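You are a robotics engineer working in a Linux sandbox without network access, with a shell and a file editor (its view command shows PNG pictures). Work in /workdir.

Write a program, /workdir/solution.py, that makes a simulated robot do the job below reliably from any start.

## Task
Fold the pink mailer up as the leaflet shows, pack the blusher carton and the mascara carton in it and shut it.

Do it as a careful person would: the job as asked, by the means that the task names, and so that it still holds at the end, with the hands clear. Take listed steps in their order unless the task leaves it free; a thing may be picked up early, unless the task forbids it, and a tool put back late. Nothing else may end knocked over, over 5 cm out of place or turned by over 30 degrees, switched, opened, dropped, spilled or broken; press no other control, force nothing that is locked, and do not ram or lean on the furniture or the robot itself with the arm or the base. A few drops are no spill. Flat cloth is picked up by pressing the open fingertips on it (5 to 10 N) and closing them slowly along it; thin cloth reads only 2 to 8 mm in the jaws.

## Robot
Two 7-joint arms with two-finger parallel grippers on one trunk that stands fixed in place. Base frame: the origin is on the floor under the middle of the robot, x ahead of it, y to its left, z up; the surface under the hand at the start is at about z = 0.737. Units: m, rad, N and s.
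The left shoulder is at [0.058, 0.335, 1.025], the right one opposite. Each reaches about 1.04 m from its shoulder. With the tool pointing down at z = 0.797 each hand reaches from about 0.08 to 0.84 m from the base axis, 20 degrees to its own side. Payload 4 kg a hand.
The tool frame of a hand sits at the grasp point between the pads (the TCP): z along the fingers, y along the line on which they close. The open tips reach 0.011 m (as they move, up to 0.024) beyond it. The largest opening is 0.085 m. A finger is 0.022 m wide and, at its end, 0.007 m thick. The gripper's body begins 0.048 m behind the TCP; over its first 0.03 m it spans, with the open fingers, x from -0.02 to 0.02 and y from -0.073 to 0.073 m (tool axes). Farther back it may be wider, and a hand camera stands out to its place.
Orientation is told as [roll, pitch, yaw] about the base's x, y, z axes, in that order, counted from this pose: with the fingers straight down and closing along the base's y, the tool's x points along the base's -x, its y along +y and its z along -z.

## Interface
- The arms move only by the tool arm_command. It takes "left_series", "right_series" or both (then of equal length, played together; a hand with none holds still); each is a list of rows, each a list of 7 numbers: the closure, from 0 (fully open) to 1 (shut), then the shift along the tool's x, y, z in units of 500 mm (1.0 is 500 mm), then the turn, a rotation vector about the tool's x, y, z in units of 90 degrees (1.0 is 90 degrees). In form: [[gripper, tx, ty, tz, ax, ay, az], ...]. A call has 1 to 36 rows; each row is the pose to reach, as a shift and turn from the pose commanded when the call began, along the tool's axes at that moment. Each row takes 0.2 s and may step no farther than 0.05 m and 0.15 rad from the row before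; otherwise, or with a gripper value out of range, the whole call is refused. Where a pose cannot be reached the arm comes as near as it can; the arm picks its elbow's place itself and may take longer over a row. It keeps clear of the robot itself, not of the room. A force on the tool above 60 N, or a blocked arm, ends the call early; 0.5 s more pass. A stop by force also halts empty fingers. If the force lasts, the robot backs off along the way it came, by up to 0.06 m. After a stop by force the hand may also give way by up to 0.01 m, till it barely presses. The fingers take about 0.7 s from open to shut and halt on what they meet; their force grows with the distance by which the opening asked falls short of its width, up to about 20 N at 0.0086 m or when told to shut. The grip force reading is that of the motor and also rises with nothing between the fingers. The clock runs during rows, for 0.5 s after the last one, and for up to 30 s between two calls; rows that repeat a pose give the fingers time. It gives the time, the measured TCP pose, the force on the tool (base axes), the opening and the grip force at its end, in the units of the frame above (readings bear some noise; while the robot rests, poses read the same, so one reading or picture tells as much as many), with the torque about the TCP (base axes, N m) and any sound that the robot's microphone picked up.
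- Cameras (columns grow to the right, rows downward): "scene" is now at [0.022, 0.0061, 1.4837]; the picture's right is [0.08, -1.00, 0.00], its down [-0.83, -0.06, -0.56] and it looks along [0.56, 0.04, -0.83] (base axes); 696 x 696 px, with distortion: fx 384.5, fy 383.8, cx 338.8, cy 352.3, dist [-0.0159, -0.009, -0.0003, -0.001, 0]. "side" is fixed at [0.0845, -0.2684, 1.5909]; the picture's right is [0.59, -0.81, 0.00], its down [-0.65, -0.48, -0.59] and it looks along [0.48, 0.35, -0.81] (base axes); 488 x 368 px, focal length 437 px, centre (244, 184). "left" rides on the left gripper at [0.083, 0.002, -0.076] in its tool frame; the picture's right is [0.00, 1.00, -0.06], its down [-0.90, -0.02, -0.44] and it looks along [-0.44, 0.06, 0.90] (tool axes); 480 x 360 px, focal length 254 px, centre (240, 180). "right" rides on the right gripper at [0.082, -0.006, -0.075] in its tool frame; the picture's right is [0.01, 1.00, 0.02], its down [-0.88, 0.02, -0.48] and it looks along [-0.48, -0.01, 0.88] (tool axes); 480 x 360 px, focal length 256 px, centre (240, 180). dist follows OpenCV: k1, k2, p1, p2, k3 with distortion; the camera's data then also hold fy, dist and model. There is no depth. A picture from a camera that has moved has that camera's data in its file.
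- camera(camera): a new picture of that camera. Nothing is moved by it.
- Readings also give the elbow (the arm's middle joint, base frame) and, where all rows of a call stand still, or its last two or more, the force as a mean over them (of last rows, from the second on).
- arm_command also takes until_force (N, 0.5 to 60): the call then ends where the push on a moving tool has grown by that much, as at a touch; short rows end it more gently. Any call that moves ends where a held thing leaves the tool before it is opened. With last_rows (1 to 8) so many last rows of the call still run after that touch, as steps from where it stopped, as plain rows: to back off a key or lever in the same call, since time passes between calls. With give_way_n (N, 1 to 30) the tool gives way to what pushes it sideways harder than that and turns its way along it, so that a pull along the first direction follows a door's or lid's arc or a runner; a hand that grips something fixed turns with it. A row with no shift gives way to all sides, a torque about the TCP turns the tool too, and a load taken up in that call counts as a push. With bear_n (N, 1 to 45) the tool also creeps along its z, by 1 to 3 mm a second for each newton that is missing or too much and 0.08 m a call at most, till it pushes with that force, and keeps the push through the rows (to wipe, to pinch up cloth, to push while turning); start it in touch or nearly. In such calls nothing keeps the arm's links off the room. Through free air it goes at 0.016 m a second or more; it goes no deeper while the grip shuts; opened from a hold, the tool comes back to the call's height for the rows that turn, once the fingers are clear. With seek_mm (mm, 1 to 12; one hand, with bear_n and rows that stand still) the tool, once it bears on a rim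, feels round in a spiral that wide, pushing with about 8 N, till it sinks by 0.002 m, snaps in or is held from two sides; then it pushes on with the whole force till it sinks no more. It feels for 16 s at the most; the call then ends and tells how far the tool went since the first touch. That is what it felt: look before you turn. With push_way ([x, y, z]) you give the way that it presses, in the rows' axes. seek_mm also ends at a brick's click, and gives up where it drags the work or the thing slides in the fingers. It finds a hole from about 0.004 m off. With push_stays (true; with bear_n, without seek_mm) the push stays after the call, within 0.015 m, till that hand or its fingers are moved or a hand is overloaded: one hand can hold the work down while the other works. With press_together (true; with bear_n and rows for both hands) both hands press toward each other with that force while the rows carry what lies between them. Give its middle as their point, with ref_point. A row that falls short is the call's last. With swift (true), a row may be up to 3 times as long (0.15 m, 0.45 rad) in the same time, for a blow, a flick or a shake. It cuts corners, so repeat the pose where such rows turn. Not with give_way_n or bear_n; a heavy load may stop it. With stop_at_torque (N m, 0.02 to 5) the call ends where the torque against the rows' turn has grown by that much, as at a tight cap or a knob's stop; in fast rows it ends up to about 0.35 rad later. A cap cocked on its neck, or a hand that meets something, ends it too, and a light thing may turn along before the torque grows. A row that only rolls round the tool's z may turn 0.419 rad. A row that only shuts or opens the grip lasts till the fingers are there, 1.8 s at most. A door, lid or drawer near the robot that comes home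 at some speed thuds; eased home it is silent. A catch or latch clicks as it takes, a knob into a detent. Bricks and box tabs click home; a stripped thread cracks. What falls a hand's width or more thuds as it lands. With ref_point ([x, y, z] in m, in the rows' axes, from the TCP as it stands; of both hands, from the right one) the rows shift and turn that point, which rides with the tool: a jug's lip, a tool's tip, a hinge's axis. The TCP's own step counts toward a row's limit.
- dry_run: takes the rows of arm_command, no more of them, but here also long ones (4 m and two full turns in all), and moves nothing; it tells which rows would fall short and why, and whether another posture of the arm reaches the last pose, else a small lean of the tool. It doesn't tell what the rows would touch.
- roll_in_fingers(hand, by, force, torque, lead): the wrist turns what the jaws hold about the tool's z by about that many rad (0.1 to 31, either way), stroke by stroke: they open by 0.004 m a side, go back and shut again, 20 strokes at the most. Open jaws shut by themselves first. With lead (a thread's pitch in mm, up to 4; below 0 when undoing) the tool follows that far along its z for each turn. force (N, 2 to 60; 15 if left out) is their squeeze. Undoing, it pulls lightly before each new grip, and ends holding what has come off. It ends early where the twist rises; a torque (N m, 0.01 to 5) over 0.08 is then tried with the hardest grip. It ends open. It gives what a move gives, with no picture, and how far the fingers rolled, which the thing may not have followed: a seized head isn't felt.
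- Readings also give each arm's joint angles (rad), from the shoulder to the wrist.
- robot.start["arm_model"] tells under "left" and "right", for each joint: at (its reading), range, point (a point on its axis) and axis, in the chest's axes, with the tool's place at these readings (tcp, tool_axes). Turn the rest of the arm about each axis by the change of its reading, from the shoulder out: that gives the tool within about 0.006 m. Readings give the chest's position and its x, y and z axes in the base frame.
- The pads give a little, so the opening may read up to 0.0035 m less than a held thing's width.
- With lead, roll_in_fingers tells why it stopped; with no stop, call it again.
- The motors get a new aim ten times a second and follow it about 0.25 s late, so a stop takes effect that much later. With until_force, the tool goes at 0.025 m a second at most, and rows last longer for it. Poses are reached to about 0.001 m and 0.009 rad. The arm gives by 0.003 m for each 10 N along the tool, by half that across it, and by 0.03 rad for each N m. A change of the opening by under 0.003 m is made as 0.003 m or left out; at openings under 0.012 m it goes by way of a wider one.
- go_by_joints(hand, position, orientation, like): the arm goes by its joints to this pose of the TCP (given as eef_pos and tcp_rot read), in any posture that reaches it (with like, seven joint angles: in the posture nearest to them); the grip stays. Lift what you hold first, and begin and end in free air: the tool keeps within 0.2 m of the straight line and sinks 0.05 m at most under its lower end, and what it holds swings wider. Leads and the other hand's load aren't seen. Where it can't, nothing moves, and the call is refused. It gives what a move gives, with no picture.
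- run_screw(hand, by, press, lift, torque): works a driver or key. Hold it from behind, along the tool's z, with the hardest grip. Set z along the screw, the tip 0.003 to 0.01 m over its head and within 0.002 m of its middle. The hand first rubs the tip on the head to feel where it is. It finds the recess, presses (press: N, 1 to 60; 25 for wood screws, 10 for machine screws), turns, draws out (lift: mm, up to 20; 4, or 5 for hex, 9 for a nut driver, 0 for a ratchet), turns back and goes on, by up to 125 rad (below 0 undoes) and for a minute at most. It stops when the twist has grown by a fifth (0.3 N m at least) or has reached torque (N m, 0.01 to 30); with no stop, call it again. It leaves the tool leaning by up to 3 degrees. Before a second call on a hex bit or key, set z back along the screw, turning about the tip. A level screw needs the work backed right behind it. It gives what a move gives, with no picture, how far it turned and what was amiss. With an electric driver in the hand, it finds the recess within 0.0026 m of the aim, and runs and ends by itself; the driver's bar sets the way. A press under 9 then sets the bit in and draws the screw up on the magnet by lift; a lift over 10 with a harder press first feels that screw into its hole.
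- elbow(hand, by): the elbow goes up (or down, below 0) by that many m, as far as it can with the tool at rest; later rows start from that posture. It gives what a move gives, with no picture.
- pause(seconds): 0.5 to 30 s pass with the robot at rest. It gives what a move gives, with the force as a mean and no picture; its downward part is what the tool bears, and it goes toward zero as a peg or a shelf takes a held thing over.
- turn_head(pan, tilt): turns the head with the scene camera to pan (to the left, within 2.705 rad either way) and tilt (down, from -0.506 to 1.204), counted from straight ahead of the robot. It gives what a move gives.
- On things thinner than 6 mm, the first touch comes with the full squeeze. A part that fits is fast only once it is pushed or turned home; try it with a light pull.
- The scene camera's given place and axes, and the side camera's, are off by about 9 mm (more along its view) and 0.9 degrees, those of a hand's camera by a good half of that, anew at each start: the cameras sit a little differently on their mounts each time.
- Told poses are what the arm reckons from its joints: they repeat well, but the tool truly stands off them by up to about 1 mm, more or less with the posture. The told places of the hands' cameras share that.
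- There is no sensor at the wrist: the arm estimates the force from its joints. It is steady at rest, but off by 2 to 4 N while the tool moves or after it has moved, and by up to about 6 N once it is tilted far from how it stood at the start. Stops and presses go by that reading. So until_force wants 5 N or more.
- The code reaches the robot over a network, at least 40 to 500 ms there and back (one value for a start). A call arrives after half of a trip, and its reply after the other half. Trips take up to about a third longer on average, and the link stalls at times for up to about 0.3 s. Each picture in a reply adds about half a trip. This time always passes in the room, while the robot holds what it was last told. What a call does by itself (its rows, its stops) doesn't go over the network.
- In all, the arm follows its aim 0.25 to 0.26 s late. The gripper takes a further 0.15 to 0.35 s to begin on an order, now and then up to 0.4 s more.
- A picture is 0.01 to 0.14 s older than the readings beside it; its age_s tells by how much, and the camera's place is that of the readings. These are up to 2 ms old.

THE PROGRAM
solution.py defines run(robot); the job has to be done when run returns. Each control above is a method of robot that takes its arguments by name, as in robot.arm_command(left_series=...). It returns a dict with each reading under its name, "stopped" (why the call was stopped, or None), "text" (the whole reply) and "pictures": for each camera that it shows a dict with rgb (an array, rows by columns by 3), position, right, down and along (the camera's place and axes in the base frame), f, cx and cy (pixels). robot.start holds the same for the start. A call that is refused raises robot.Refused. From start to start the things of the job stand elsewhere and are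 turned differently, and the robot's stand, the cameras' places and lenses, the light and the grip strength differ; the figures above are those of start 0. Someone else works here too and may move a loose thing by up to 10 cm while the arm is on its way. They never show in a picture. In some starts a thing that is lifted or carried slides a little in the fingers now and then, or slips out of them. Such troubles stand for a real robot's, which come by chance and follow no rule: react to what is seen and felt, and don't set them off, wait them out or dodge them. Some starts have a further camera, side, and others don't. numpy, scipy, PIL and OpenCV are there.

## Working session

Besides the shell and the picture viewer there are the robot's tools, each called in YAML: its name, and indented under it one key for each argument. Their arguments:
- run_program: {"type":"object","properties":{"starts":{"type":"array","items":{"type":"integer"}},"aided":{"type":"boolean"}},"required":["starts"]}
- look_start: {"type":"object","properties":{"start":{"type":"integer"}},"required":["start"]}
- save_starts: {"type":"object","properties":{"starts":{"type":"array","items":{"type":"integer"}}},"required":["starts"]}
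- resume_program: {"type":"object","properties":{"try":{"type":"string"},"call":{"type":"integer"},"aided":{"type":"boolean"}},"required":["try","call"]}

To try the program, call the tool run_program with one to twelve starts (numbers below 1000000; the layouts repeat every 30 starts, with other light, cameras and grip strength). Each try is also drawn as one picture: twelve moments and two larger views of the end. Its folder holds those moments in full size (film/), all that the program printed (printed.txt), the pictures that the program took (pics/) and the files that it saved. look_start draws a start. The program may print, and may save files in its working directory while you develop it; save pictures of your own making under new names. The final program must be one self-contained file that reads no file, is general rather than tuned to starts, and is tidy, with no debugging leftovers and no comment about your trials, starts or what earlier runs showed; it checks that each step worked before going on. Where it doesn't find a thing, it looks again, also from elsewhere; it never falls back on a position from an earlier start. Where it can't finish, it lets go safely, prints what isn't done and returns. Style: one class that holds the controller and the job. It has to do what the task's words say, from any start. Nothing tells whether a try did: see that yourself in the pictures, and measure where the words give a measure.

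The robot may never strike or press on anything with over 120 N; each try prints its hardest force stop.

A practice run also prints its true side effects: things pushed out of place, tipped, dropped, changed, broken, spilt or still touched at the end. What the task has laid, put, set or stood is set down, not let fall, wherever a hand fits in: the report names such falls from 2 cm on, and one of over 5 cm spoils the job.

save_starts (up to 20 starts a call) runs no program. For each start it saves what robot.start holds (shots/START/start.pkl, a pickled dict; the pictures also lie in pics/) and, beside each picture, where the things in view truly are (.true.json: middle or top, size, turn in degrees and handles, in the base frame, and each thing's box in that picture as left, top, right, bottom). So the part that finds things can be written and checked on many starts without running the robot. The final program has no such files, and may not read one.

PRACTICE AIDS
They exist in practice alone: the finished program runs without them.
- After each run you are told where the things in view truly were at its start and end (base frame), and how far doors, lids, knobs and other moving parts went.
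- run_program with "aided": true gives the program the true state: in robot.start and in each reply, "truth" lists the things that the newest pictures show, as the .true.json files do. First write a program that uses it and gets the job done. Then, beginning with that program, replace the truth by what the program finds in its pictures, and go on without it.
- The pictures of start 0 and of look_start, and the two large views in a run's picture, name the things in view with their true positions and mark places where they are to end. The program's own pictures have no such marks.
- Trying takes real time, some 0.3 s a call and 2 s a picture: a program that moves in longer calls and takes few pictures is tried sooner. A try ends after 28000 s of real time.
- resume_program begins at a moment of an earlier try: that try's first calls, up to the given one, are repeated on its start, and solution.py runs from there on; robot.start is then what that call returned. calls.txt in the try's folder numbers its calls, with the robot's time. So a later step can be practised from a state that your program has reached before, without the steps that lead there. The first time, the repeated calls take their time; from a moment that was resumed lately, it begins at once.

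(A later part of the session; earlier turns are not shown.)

View /workdir/v/a.png

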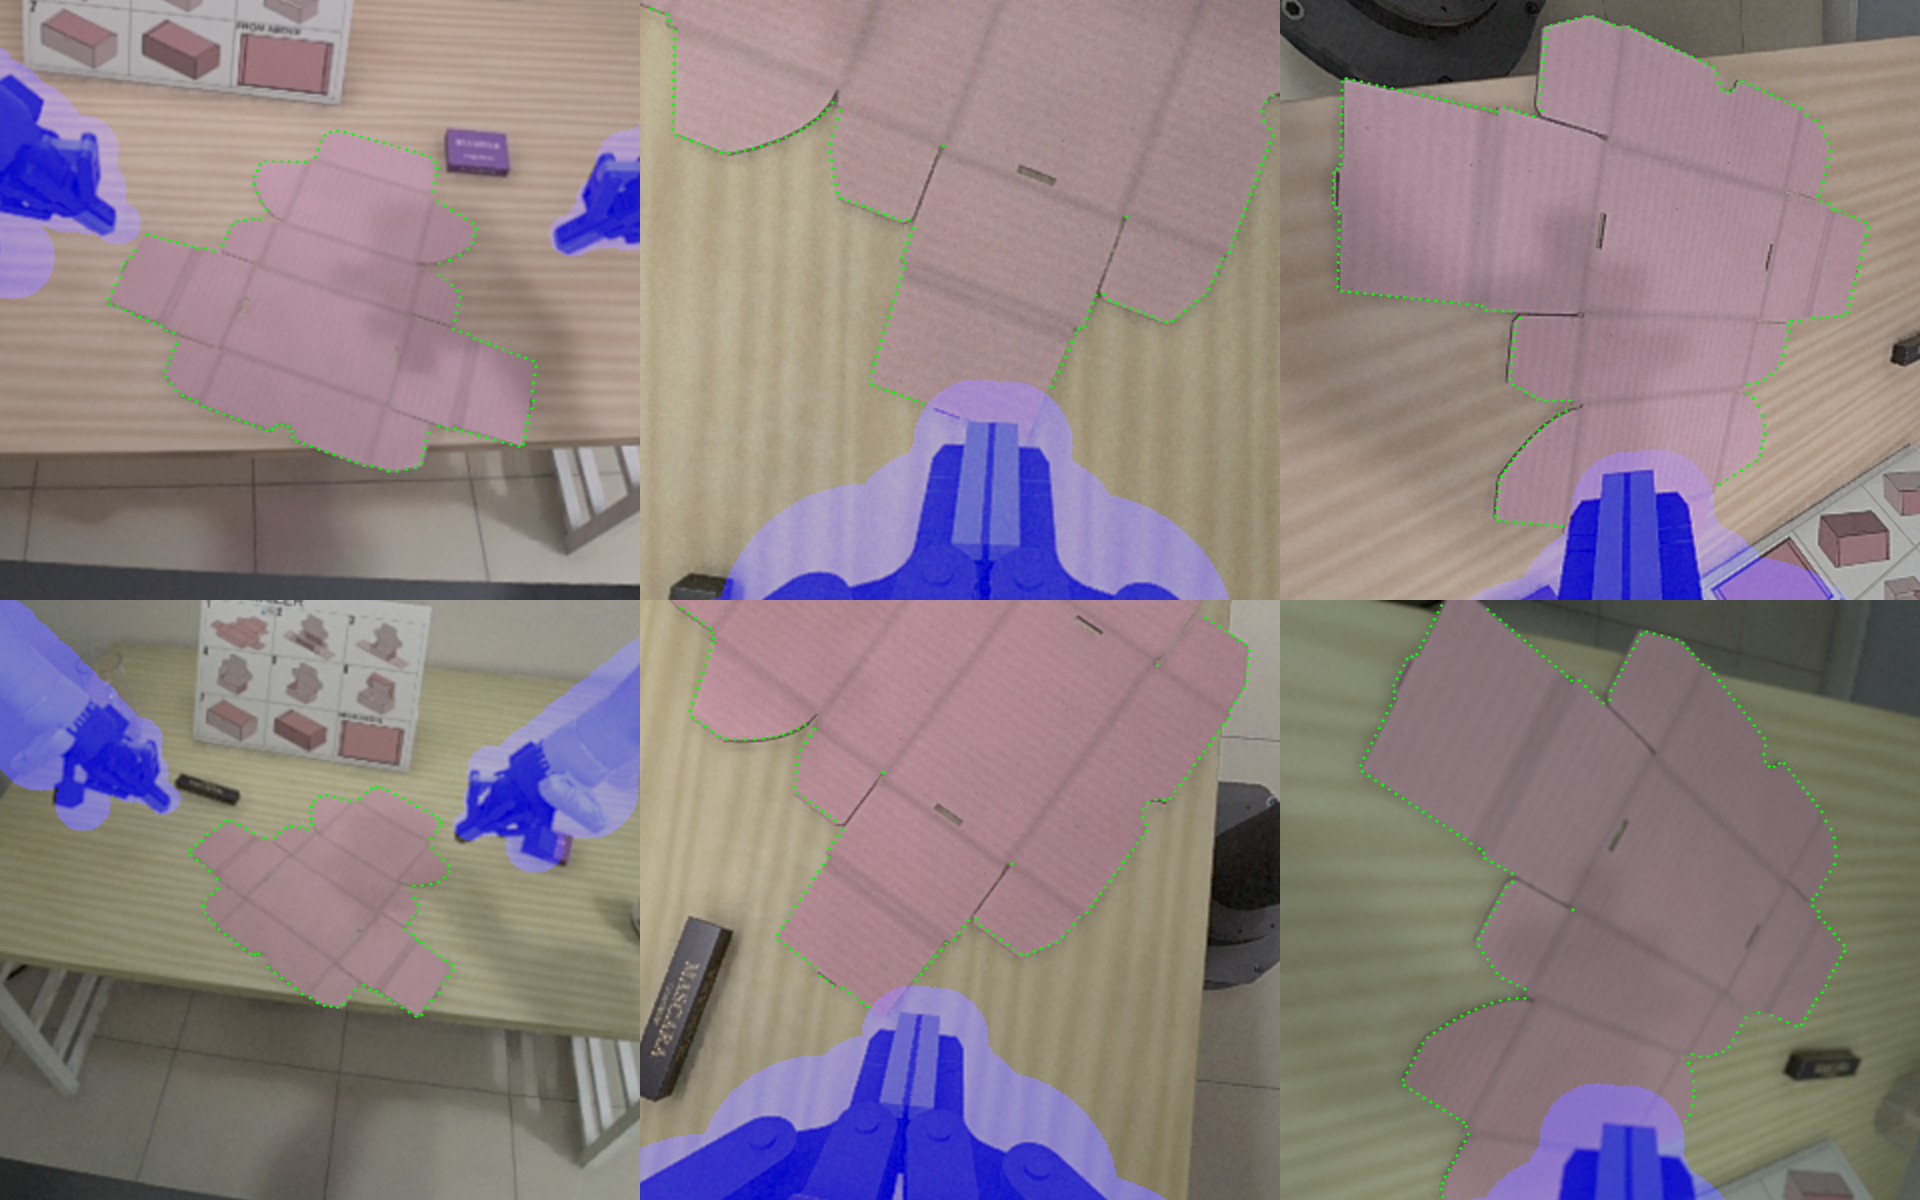

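```bash
cd /workdir && ls -la . src dev runs 2>/dev/null | head -120 && wc -l src/*.py && cat mk.sh last.sh
```

```text
.:
total 88
drwxr-xr-x 10 agent agent  4096 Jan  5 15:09 .
drwxr-xr-x 22 root  root   4096 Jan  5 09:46 ..
drwxr-xr-x  2 agent agent  4096 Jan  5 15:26 __pycache__
drwxr-xr-x  2 agent agent  4096 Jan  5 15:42 dev
-rw-r--r--  1 agent agent   150 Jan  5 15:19 last.sh
-rw-r--r--  1 agent agent   217 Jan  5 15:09 mk.sh
drwxr-xr-x  2 agent agent  4096 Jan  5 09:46 pics
drwxr-xr-x 42 agent agent  4096 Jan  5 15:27 runs
drwxr-xr-x 22 agent agent  4096 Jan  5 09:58 shots
-rw-r--r--  1 agent agent 35513 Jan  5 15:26 solution.py
drwxr-xr-x  2 agent agent  4096 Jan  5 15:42 src
drwxr-xr-x  3 agent agent  4096 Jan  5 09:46 start0
drwxr-xr-x  2 agent agent  4096 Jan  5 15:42 v

dev:
total 156
drwxr-xr-x  2 agent agent 4096 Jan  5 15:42 .
drwxr-xr-x 10 agent agent 4096 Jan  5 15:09 ..
-rw-r--r--  1 agent agent 4277 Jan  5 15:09 aided.py
-rw-r--r--  1 agent agent  474 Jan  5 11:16 ang.py
-rw-r--r--  1 agent agent 7506 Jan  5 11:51 base.py
-rw-r--r--  1 agent agent   18 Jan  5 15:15 cfg.py
-rw-r--r--  1 agent agent 3773 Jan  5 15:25 coll.py
-rw-r--r--  1 agent agent 1912 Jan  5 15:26 coll_steps.py
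-rw-r--r--  1 agent agent  815 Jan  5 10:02 e1.py
-rw-r--r--  1 agent agent  358 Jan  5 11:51 e10.py
-rw-r--r--  1 agent agent  276 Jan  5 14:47 e11.py
-rw-r--r--  1 agent agent  932 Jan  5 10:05 e2.py
-rw-r--r--  1 agent agent  788 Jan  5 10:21 e3.py
-rw-r--r--  1 agent agent  716 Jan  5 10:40 e4.py
-rw-r--r--  1 agent agent 1662 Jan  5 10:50 e5.py
-rw-r--r--  1 agent agent 1775 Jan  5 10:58 e6.py
-rw-r--r--  1 agent agent   82 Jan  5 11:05 e7.py
-rw-r--r--  1 agent agent  378 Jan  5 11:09 e8.py
-rw-r--r--  1 agent agent   81 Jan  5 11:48 e9.py
-rw-r--r--  1 agent agent 1593 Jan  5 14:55 kin.py
-rw-r--r--  1 agent agent  706 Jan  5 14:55 layouts.py
-rw-r--r--  1 agent agent 1957 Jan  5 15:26 m_full.py
-rw-r--r--  1 agent agent  306 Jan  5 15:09 m_pack.py
-rw-r--r--  1 agent agent 2261 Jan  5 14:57 mock.py
-rw-r--r--  1 agent agent 4379 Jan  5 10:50 model.py
-rw-r--r--  1 agent agent  744 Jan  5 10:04 mont.py
-rw-r--r--  1 agent agent 1690 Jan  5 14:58 reach.py
-rw-r--r--  1 agent agent 9357 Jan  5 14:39 s1.py
-rw-r--r--  1 agent agent 9357 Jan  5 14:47 s1_v1.py
-rw-r--r--  1 agent agent  603 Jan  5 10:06 util.py
-rw-r--r--  1 agent agent 2659 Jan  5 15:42 vdata.py
-rw-r--r--  1 agent agent 1016 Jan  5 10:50 view.py

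runs:
total 168
drwxr-xr-x 42 agent agent 4096 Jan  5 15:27 .
drwxr-xr-x 10 agent agent 4096 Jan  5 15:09 ..
drwxr-xr-x  4 agent agent 4096 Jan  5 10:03 002_start0
drwxr-xr-x  4 agent agent 4096 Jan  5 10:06 003_start7
drwxr-xr-x  4 agent agent 4096 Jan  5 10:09 004_start7
drwxr-xr-x  4 agent agent 4096 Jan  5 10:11 005_start7
drwxr-xr-x  4 agent agent 4096 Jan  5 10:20 006_start7
drwxr-xr-x  4 agent agent 4096 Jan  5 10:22 007_start7
drwxr-xr-x  4 agent agent 4096 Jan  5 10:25 008_start7
drwxr-xr-x  4 agent agent 4096 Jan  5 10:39 009_start7
drwxr-xr-x  3 agent agent 4096 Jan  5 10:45 010_start7
drwxr-xr-x  4 agent agent 4096 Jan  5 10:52 011_start7
drwxr-xr-x  4 agent agent 4096 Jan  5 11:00 012_start7
drwxr-xr-x  4 agent agent 4096 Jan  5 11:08 013_start18
drwxr-xr-x  4 agent agent 4096 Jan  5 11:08 013_start7
drwxr-xr-x  4 agent agent 4096 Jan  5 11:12 014_start18
drwxr-xr-x  4 agent agent 4096 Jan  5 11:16 015_start18
drwxr-xr-x  4 agent agent 4096 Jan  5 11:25 016_start18
drwxr-xr-x  4 agent agent 4096 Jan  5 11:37 017_start18
drwxr-xr-x  4 agent agent 4096 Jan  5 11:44 018_start18
drwxr-xr-x  4 agent agent 4096 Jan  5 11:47 019_start18
drwxr-xr-x  4 agent agent 4096 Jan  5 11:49 020_start18
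drwxr-xr-x  4 agent agent 4096 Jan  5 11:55 021_start18
drwxr-xr-x  4 agent agent 4096 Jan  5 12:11 022_start18
drwxr-xr-x  4 agent agent 4096 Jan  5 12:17 023_start18
drwxr-xr-x  4 agent agent 4096 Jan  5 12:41 024_start18
drwxr-xr-x  4 agent agent 4096 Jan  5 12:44 025_start18
drwxr-xr-x  4 agent agent 4096 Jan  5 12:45 026_start18
drwxr-xr-x  4 agent agent 4096 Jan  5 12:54 027_start18
drwxr-xr-x  4 agent agent 4096 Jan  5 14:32 028_start18
drwxr-xr-x  4 agent agent 4096 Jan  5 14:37 029_start18
drwxr-xr-x  4 agent agent 4096 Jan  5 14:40 030_start18
drwxr-xr-x  4 agent agent 4096 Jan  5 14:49 031_start18
drwxr-xr-x  4 agent agent 4096 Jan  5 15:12 032_start18
drwxr-xr-x  4 agent agent 4096 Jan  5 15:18 033_start13
drwxr-xr-x  4 agent agent 4096 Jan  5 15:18 033_start16
drwxr-xr-x  4 agent agent 4096 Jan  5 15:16 033_start2
drwxr-xr-x  4 agent agent 4096 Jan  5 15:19 033_start8
drwxr-xr-x  4 agent agent 4096 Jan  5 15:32 034_start13
drwxr-xr-x  4 agent agent 4096 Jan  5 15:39 034_start16
drwxr-xr-x  4 agent agent 4096 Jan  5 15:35 034_start2
drwxr-xr-x  4 agent agent 4096 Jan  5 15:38 034_start8

src:
total 64
drwxr-xr-x  2 agent agent  4096 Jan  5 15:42 .
drwxr-xr-x 10 agent agent  4096 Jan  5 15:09 ..
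-rw-r--r--  1 agent agent   787 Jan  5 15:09 a_head.py
-rw-r--r--  1 agent agent  2623 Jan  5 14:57 b_geom.py
-rw-r--r--  1 agent agent  1830 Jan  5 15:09 c_model.py
-rw-r--r--  1 agent agent 10718 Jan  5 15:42 c_vision.py
-rw-r--r--  1 agent agent  7168 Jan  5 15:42 d_ctrl.py
-rw-r--r--  1 agent agent 12692 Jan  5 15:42 f_job.py
-rw-r--r--  1 agent agent  2724 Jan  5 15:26 g_pack.py
-rw-r--r--  1 agent agent  1860 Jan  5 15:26 h_top.py
   23 src/a_head.py
   83 src/b_geom.py
   30 src/c_model.py
  219 src/c_vision.py
  145 src/d_ctrl.py
  238 src/f_job.py
   48 src/g_pack.py
   32 src/h_top.py
  818 total
# usage: sh mk.sh dev/aided.py dev/m_x.py  -> solution.py ; no args -> final
cat src/[a-h]_*.py "$@" > solution.py; [ $# = 0 ] && cat src/z_run.py >> solution.py; python -m py_compile solution.py && wc -l solution.py
for d in $(ls -d runs/* | tail -${1:-1}); do echo $d; grep -v 'look.*  |off \[-\?[01] -\?[01] -\?0\]$' $d/log.txt; tail -5 $d/printed.txt; done; date
```

```bash
cd /workdir && cat src/a_head.py src/b_geom.py src/c_model.py src/c_vision.py
```

```text
"""Folds the pink mailer, packs the blusher and the mascara carton in it and shuts it.

Lengths are in mm and angles in degrees. The box frame lies on the table under the middle of the
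mailer's base: u towards the lid, v to the left, z up. A hand pose is (fingertip point, rotation,
jaw gap) in that frame; it is written for the left hand and mirrored for the right one.
"""
import re

import cv2
import numpy as np
from scipy.ndimage import map_coordinates
from scipy.spatial.transform import Rotation

HANDS = ("left", "right")
OTHER = {"left": "right", "right": "left"}
MIRROR = {"left": np.eye(3), "right": np.diag([1.0, -1.0, 1.0])}
TOOL_DOWN = np.diag([-1.0, 1.0, -1.0])
OPEN = 85.0
FINGER = 7.3
SLOW_BELOW = 85.0

GRIP_HEIGHT = 6.0
POSTURE = [-0.4, 0.6, -1.0, 1.5, 0.5, 1.3, 2.4]

def vec(*values):
    return np.array(values, float)


def sind(angle):
    return np.sin(np.radians(angle))


def cosd(angle):
    return np.cos(np.radians(angle))


def turned(axis, angle):
    """Rotation matrix about a unit axis."""
    return cv2.Rodrigues(vec(*axis) * np.radians(angle))[0]


def yawed(angle):
    return turned((0, 0, 1), angle)


def tool(out=0.0, back=0.0, spin=0.0, yaw=0.0):
    """Fingers down, spun about themselves, with the wrist leaning outwards and towards the lid."""
    return yawed(yaw) @ turned((0, 1, 0), back) @ turned((1, 0, 0), -out) @ yawed(spin) @ TOOL_DOWN


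def tip_reach(gap):
    """How far the fingertips stand beyond the TCP."""
    return np.sqrt(57.5 ** 2 - (gap / 2 - 5.5) ** 2) - 33.0


def pose(point, rotation, gap, feature=(0, 0, 0)):
    """The pose that puts a feature of the fingers (tool axes, from between the tips) on a point."""
    return vec(*point) - rotation @ vec(*feature), rotation, gap


def shifted(hand_pose, u=0.0, v=0.0, z=0.0):
    return hand_pose[0] + vec(u, v, z), hand_pose[1], hand_pose[2]


def drawn_back(hand_pose, distance):
    return shifted(hand_pose, *(-distance * hand_pose[1][:, 2]))


def with_gap(hand_pose, gap):
    """The same TCP with another jaw gap."""
    return drawn_back(hand_pose, tip_reach(hand_pose[2]) - tip_reach(gap))[:2] + (gap,)


def tip_extent(rotation, gap, direction):
    """How far the corners of the fingertips stand out along a direction."""
    return 11 * abs(direction @ rotation[:, 0]) + (gap / 2 + FINGER) * abs(direction @ rotation[:, 1])


def lowest(hand_pose):
    return hand_pose[0][2] - tip_extent(*hand_pose[1:], vec(0, 0, 1))


def grounded(hand_pose, height):
    return shifted(hand_pose, z=height - lowest(hand_pose))


def chain(start, *links):
    """End of a run of (length, direction) links in the u-z plane; direction 0 is u, 90 is up."""
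    return vec(*start) + sum(length * vec(cosd(way), 0, sind(way)) for length, way in links)


def lid_point(wall, lid, along, v, inwards=0.0):
    """A point of the lid, given the directions of the back wall and of the lid."""
    return chain((51.5, v, 1.5), (62.5, wall), (along, lid), (inwards, lid + 90))


def flap_point(lid, fold, along, v, inwards=0.0):
    return chain(lid_point(90, lid, 99.5, v), (along, lid + fold), (inwards, lid + fold + 90))


def side_point(outer, fold, along, u):
    """A point on the outside of the left inner wall."""
    v, _, z = chain((88, 0, 1.5), (63.5, outer), (6.2, outer + max(fold / 2, fold - 13)),
                    (along, outer + fold), (-1.5, outer + fold + 90))
    return vec(u, v, z)



def blank_panels():
    """The die cut: name -> (parent panel, point on the hinge, hinge axis, outline), all lying flat."""
    def whole(*half):
        return list(half) + [(u, -v) for u, v in reversed(half)]

    panels = {
        "base": (None, (0, 0), (0, 0), whole((-51.5, 88), (51.5, 88))),
        "front": ("base", (-51.5, 0), (0, 1),
                  whole((-51.5, 84.7), (-114, 84.7), (-114, 11), (-108.5, 9.5), (-104.5, 5.5), (-103, 0.1))),
        "back": ("base", (51.5, 0), (0, -1), whole((51.5, 84.7), (114, 84.7))),
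        "lid": ("back", (114, 0), (0, -1), whole((114, 77), (213.5, 77))),
        "flap": ("lid", (213.5, 0), (0, -1), whole((213.5, 72.5), (252, 72.5), (261, 70), (268, 63), (271, 54))),
    }
    ear = vec((55, 84.7), (55, 127), (59, 131), (97, 131), (110.5, 108), (112, 84.7))
    wing = [(116, 77), (118, 87), (122.5, 97), (129, 106), (139, 116), (150, 124.5), (161, 131), (190.5, 131), (209.5, 77)]
    inner = [(-50, 157.7), (50, 157.7), (46, 220), (9, 220), (8, 222.5), (-8, 222.5), (-9, 220), (-46, 220)]
    for side, sign in zip(HANDS, (1, -1)):
        for name, parent, outline in (("front ear", "front", ear * (-1, 1)), ("back ear", "back", ear), ("wing", "lid", wing),
                                      ("outer", "base", [(-53, 88), (53, 88), (53, 151.5), (-53, 151.5)]),
                                      ("top", side + " outer", [(-50, 151.5), (50, 151.5), (50, 157.7), (-50, 157.7)]),
                                      ("inner", side + " top", inner)):
            panels[f"{side} {name}"] = parent, (0, sign * outline[0][1]), (sign, 0), vec(*outline) * (1, sign)
    return {name: (parent, vec(*hinge, 1.5), vec(*axis, 0), vec(*outline))
            for name, (parent, hinge, axis, outline) in panels.items()}


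PANELS = blank_panels()
HINGES = list(PANELS)[1:]


def box_faces(box, eye):
    """Of each panel of the mailer the face that is turned to the eye, in the base frame."""
    frames, faces = {None: (yawed(box["yaw"]), vec(box["x"], box["y"], box["z"]))}, []
    for name, (parent, hinge, axis, outline) in PANELS.items():
        axes, origin = frames[parent]
        fold = turned(axis, box.get(name, 0.0))
        axes, origin = frames[name] = axes @ fold, origin + axes @ (hinge - fold @ hinge)
        face = origin + outline @ axes[:, :2].T
        facing = np.clip((eye - face[0]) @ axes[:, 2] / 15, -1, 1)
        faces.append(face + axes[:, 2] * 1.5 * (1 + facing))
    return faces


def carton_faces(carton, eye=None):
    corners = vec((1, 1), (-1, 1), (-1, -1), (1, -1)) * (carton["length"] / 2, carton["width"] / 2)
    foot = vec(carton["x"], carton["y"], carton["z"]) + corners @ yawed(carton["yaw"])[:, :2].T
    top = foot + (0, 0, carton["height"])
    return [top] + [vec(foot[i - 1], foot[i], top[i], top[i - 1]) for i in range(4)]


def camera_frame(view, mounts):
    """The camera's place and axes, corrected for how it sits on its mount."""
    error = vec(*[mounts[view["camera"], i] for i in range(6)])
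    axes = vec(view["right"], view["down"], view["along"])
    return vec(*view["position"]) * 1000 + error[:3] @ axes, turned(error[3:], 1) @ axes


def lens(view):
    return (vec((view["f"], 0, view["cx"]), (0, view.get("fy", view["f"]), view["cy"]), (0, 0, 1)),
            vec(*view.get("dist", [0] * 5)))


def project(view, mounts, points):
    """Pixels and depths of points of the base frame."""
    eye, axes = camera_frame(view, mounts)
    local = (points - eye) @ axes.T
    rays = local / np.maximum(local[:, 2:], 10)
    matrix, (k1, k2, p1, p2, k3) = lens(view)
    x, y = rays[:, 0], rays[:, 1]
    r2 = np.minimum(x * x + y * y, 2.0)
    radial = 1 + r2 * (k1 + r2 * (k2 + r2 * k3))
    bent = np.c_[x * radial + 2 * p1 * x * y + p2 * (r2 + 2 * x * x), y * radial + p1 * (r2 + 2 * y * y) + 2 * p2 * x * y]
    return bent * matrix.diagonal()[:2] + matrix[:2, 2], local[:, 2]


def on_plane(view, mounts, pixels, height):
    """Where the rays through pixels meet a level plane."""
    eye, axes = camera_frame(view, mounts)
    flat = cv2.undistortPoints(np.reshape(pixels, (-1, 1, 2)).astype(float), *lens(view))[:, 0]
    rays = np.c_[flat, np.ones(len(flat))] @ axes
    return eye + rays * (height - eye[2]) / np.minimum(rays[:, 2:], -0.05)


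def outlines(view, shape, state):
    faces = shape(state, vec(*view["position"]) * 1000)
    return np.split(project(view, state, np.vstack(faces))[0], np.cumsum([len(face) for face in faces[:-1]]))


def filled(view, polygons, scale=1):
    mask = np.zeros(np.multiply(view["rgb"].shape[:2], scale), np.uint8)
    for polygon in polygons:
        cv2.fillPoly(mask, [np.round(polygon * scale * 8).astype(np.int32)], 1, shift=3)
    return mask


def sampled(image, pixels, order=1):
    return map_coordinates(image, [pixels[..., 1], pixels[..., 0]], order=order)


def log_colours(view, blur=0.8):
    return np.moveaxis(np.log(cv2.GaussianBlur(np.float32(view["rgb"]), (0, 0), blur) + 6), 2, 0)


def silhouette(view, polygons):
    """Points on the rim of the polygons' union, as weights of the corners, and the normals there."""
    corners = np.vstack(polygons)
    weights, normals, first = [], [], 0
    for polygon in polygons:
        sense = np.sign(cv2.contourArea(np.float32(polygon), True))
        for i in range(len(polygon)):
            j = (i + 1) % len(polygon)
            edge = polygon[j] - polygon[i]
            count = min(60, round(np.linalg.norm(edge) / 4))
            if count:
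                part = np.zeros((count, len(corners)))
                part[:, first + j] = (np.arange(count) + 0.5) / count
                part[:, first + i] = 1 - part[:, first + j]
                weights.append(part)
                normals += [sense * vec(edge[1], -edge[0]) / np.linalg.norm(edge)] * count
        first += len(polygon)
    weights, normals = np.vstack(weights), np.array(normals)
    probes = (weights @ corners)[:, None] + normals[:, None] * vec(-4, -1.5, 1, 2.5, 4)[:, None]
    covered = sampled(filled(view, polygons, 2), probes * 2, 0)
    keep = (covered[:, 1] > 0) & ~covered[:, 2:].any(1) & sampled(view["clear"], probes, 0).all(1)
    return weights[keep], normals[keep]


def edge_offsets(view, points, normals, reach):
    """How far along each normal the view's evidence falls off, and whether it clearly does."""
    steps = np.arange(-reach - 3, reach + 3.1, 0.5)
    line = points[:, None] + normals[:, None] * steps[:, None]
    across = normals[:, None, ::-1] * (1.5, -1.5)
    profile = np.mean([sampled(view["evidence"], line + side * across) for side in (-1, 0, 1)], axis=0)
    windows = np.lib.stride_tricks.sliding_window_view(profile, 13, axis=1)
    clipped = np.clip(windows, 0, 1)
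    fall = clipped[..., :6].mean(2) - clipped[..., 7:].mean(2)
    fall *= sampled(view["clear"], line[:, 12:], 0)
    best = np.arange(len(points)), (fall * (1 - 0.4 * abs(steps[6:-6]) / reach)).argmax(1)
    slope = np.maximum(-np.diff(windows[best], axis=1), 0) ** 2 + 1e-9
    return steps[6:-6][best[1]] + slope @ np.arange(-2.75, 3, 0.5) / slope.sum(1), fall[best] > 0.35


def fit(views, shape, start, spreads, reaches=(14, 9, 6, 4, 3, 3)):
    """Moves the values named in spreads till the shape's rim lies on the edges seen in the views.

    Returns the new state and the share of the rim that found its edge.
    """
    state, keys = dict(start), list(spreads)
    stiffness = 1 / vec(*spreads.values()) ** 2
    for reach in reaches:
        matrix = np.diag(stiffness)
        pull = stiffness * [start[key] - state[key] for key in keys]
        matched = [False]
        for view in views:
            polygons = outlines(view, shape, state)
            weights, normals = silhouette(view, polygons)
            points = weights @ np.vstack(polygons)
            offsets, found = edge_offsets(view, points, normals, reach)
            slopes = np.column_stack([
                ((weights @ np.vstack(outlines(view, shape, {**state, key: state[key] + 0.05})) - points) * normals).sum(1)
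                for key in keys]) / 0.05
            trust = found / (1 + (offsets / (0.5 * reach)) ** 2) ** 2 / 4
            matrix += slopes.T @ (slopes * trust[:, None])
            pull += slopes.T @ (offsets * trust)
            matched += list(found & (abs(offsets) < 2.5))
        for key, change in zip(keys, np.linalg.solve(matrix, pull)):
            state[key] += change
    return state, np.mean(matched)


def agreement(views, shape, state):
    """How much evidence the shape covers, less what it covers in vain, in square centimetres."""
    total = 0.0
    for view in views:
        covered = (filled(view, outlines(view, shape, state)) & view["clear"]) > 0
        pixel = np.linalg.norm(vec(*view["position"]) * 1000 - (state["x"], state["y"], state["z"])) / view["f"]
        total += (2 * np.clip(view["evidence"][covered], 0, 1) - 1).sum() * pixel ** 2 / 100
    return total / len(views)


def pinkness(view):
    red, green, blue = log_colours(view)
    return red + blue - 2 * green


def mark_pink(view, state):
    """Scales the view's pinkness so that the mailer reads 1 and the table round it 0."""
    pink, mask = pinkness(view), filled(view, outlines(view, box_faces, state))
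    inside = pink[(mask & view["clear"]) > 0]
    around = pink[(cv2.dilate(mask, np.ones((61, 61), np.uint8)) & ~mask & view["clear"]) > 0]
    low = np.median(around) if around.size else 0.0
    high = np.median(inside) if inside.size else 0.0
    view["evidence"] = (pink - low) / max(high - low, 0.15)


def locate_box(view, state):
    """Searches the whole picture for the mailer as it is folded now, at any turn."""
    pink = pinkness(view)[::2, ::2]
    pink = np.clip(pink, np.median(pink), np.percentile(pink, 99.8))
    for _ in range(2):
        found = []
        for yaw in range(-66, 67, 6):
            mask = filled(view, outlines(view, box_faces, {**state, "yaw": yaw}))[::2, ::2]
            left, top, width, height = cv2.boundingRect(cv2.dilate(mask, np.ones((11, 11), np.uint8)))
            match = cv2.matchTemplate(pink, np.float32(mask[top:top + height, left:left + width]), cv2.TM_CCOEFF_NORMED)
            _, score, _, corner = cv2.minMaxLoc(match)
            found.append((score, yaw, 2 * (corner[0] - left), 2 * (corner[1] - top)))
        _, yaw, *shift = max(found)
        pixel = project(view, state, vec((state["x"], state["y"], state["z"])))[0] + shift
        x, y, _ = on_plane(view, state, pixel, state["z"])[0]
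        state = {**state, "x": np.clip(x, 200, 750), "y": np.clip(y, -400, 400), "yaw": yaw}
    return state


def clear_of_hands(view, mounts, hands):
    """Mask of the pixels that the hands and forearms, given as (TCP, rotation, gap, elbow), leave free."""
    clear = np.ones(view["rgb"].shape[:2], np.uint8)
    for hand, (tcp, rotation, gap, elbow) in hands.items():
        balls = [(0, side * (gap / 2 + y), tip_reach(gap) - z, radius) for side in (1, -1)
                 for y, z, radius in ((3, 6, 14), (4, 20, 14), (8, 34, 17), (16, 52, 23), (25, 75, 26))]
        if hand != view["camera"]:
            balls += [(83, 0, -76, 28), (55, 0, -150, 48), (0, 45, -70, 25), (0, -45, -70, 25)]
            balls += [(0, 0, -z, 54) for z in range(100, 340, 30)]
            balls += [(*point, 58) for point in np.linspace((0, 0, -310), rotation.T @ (elbow - tcp), 10)]
        balls = np.array(balls)
        pixels, depths = project(view, mounts, tcp + balls[:, :3] @ rotation.T)
        for pixel, depth, radius in zip(pixels, depths, balls[:, 3]):
            if depth > 1.5 * radius:
                cv2.circle(clear, tuple(map(int, pixel)), int(view["f"] * radius / depth) + 2, 0, -1)
    return clear


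def track_box(views, state, changed, loose):
    """Fits the mailer's place and its loose folds; the changed folds are first searched for at all angles."""
    place = {"x": 30, "y": 30, "yaw": 10}
    for view in views:
        mark_pink(view, state)
    state, _ = fit(views, box_faces, state, place, (20, 14, 9, 6))
    for _ in range(2):
        for hinge in changed:
            lowest_angle = -72 if hinge == "lid" else -48 if "ear" in hinge else 0
            angles = [state[hinge], *range(lowest_angle, 103, 6)]
            scores = [agreement(views, box_faces, {**state, hinge: angle}) - abs(angle - changed[hinge]) / 90
                      for angle in angles]
            state[hinge] = angles[np.argmax(scores)]
        state, share = fit(views, box_faces, state, {**place, **dict.fromkeys(loose, 4)}, (9, 6, 4, 3))
    return state, share
```

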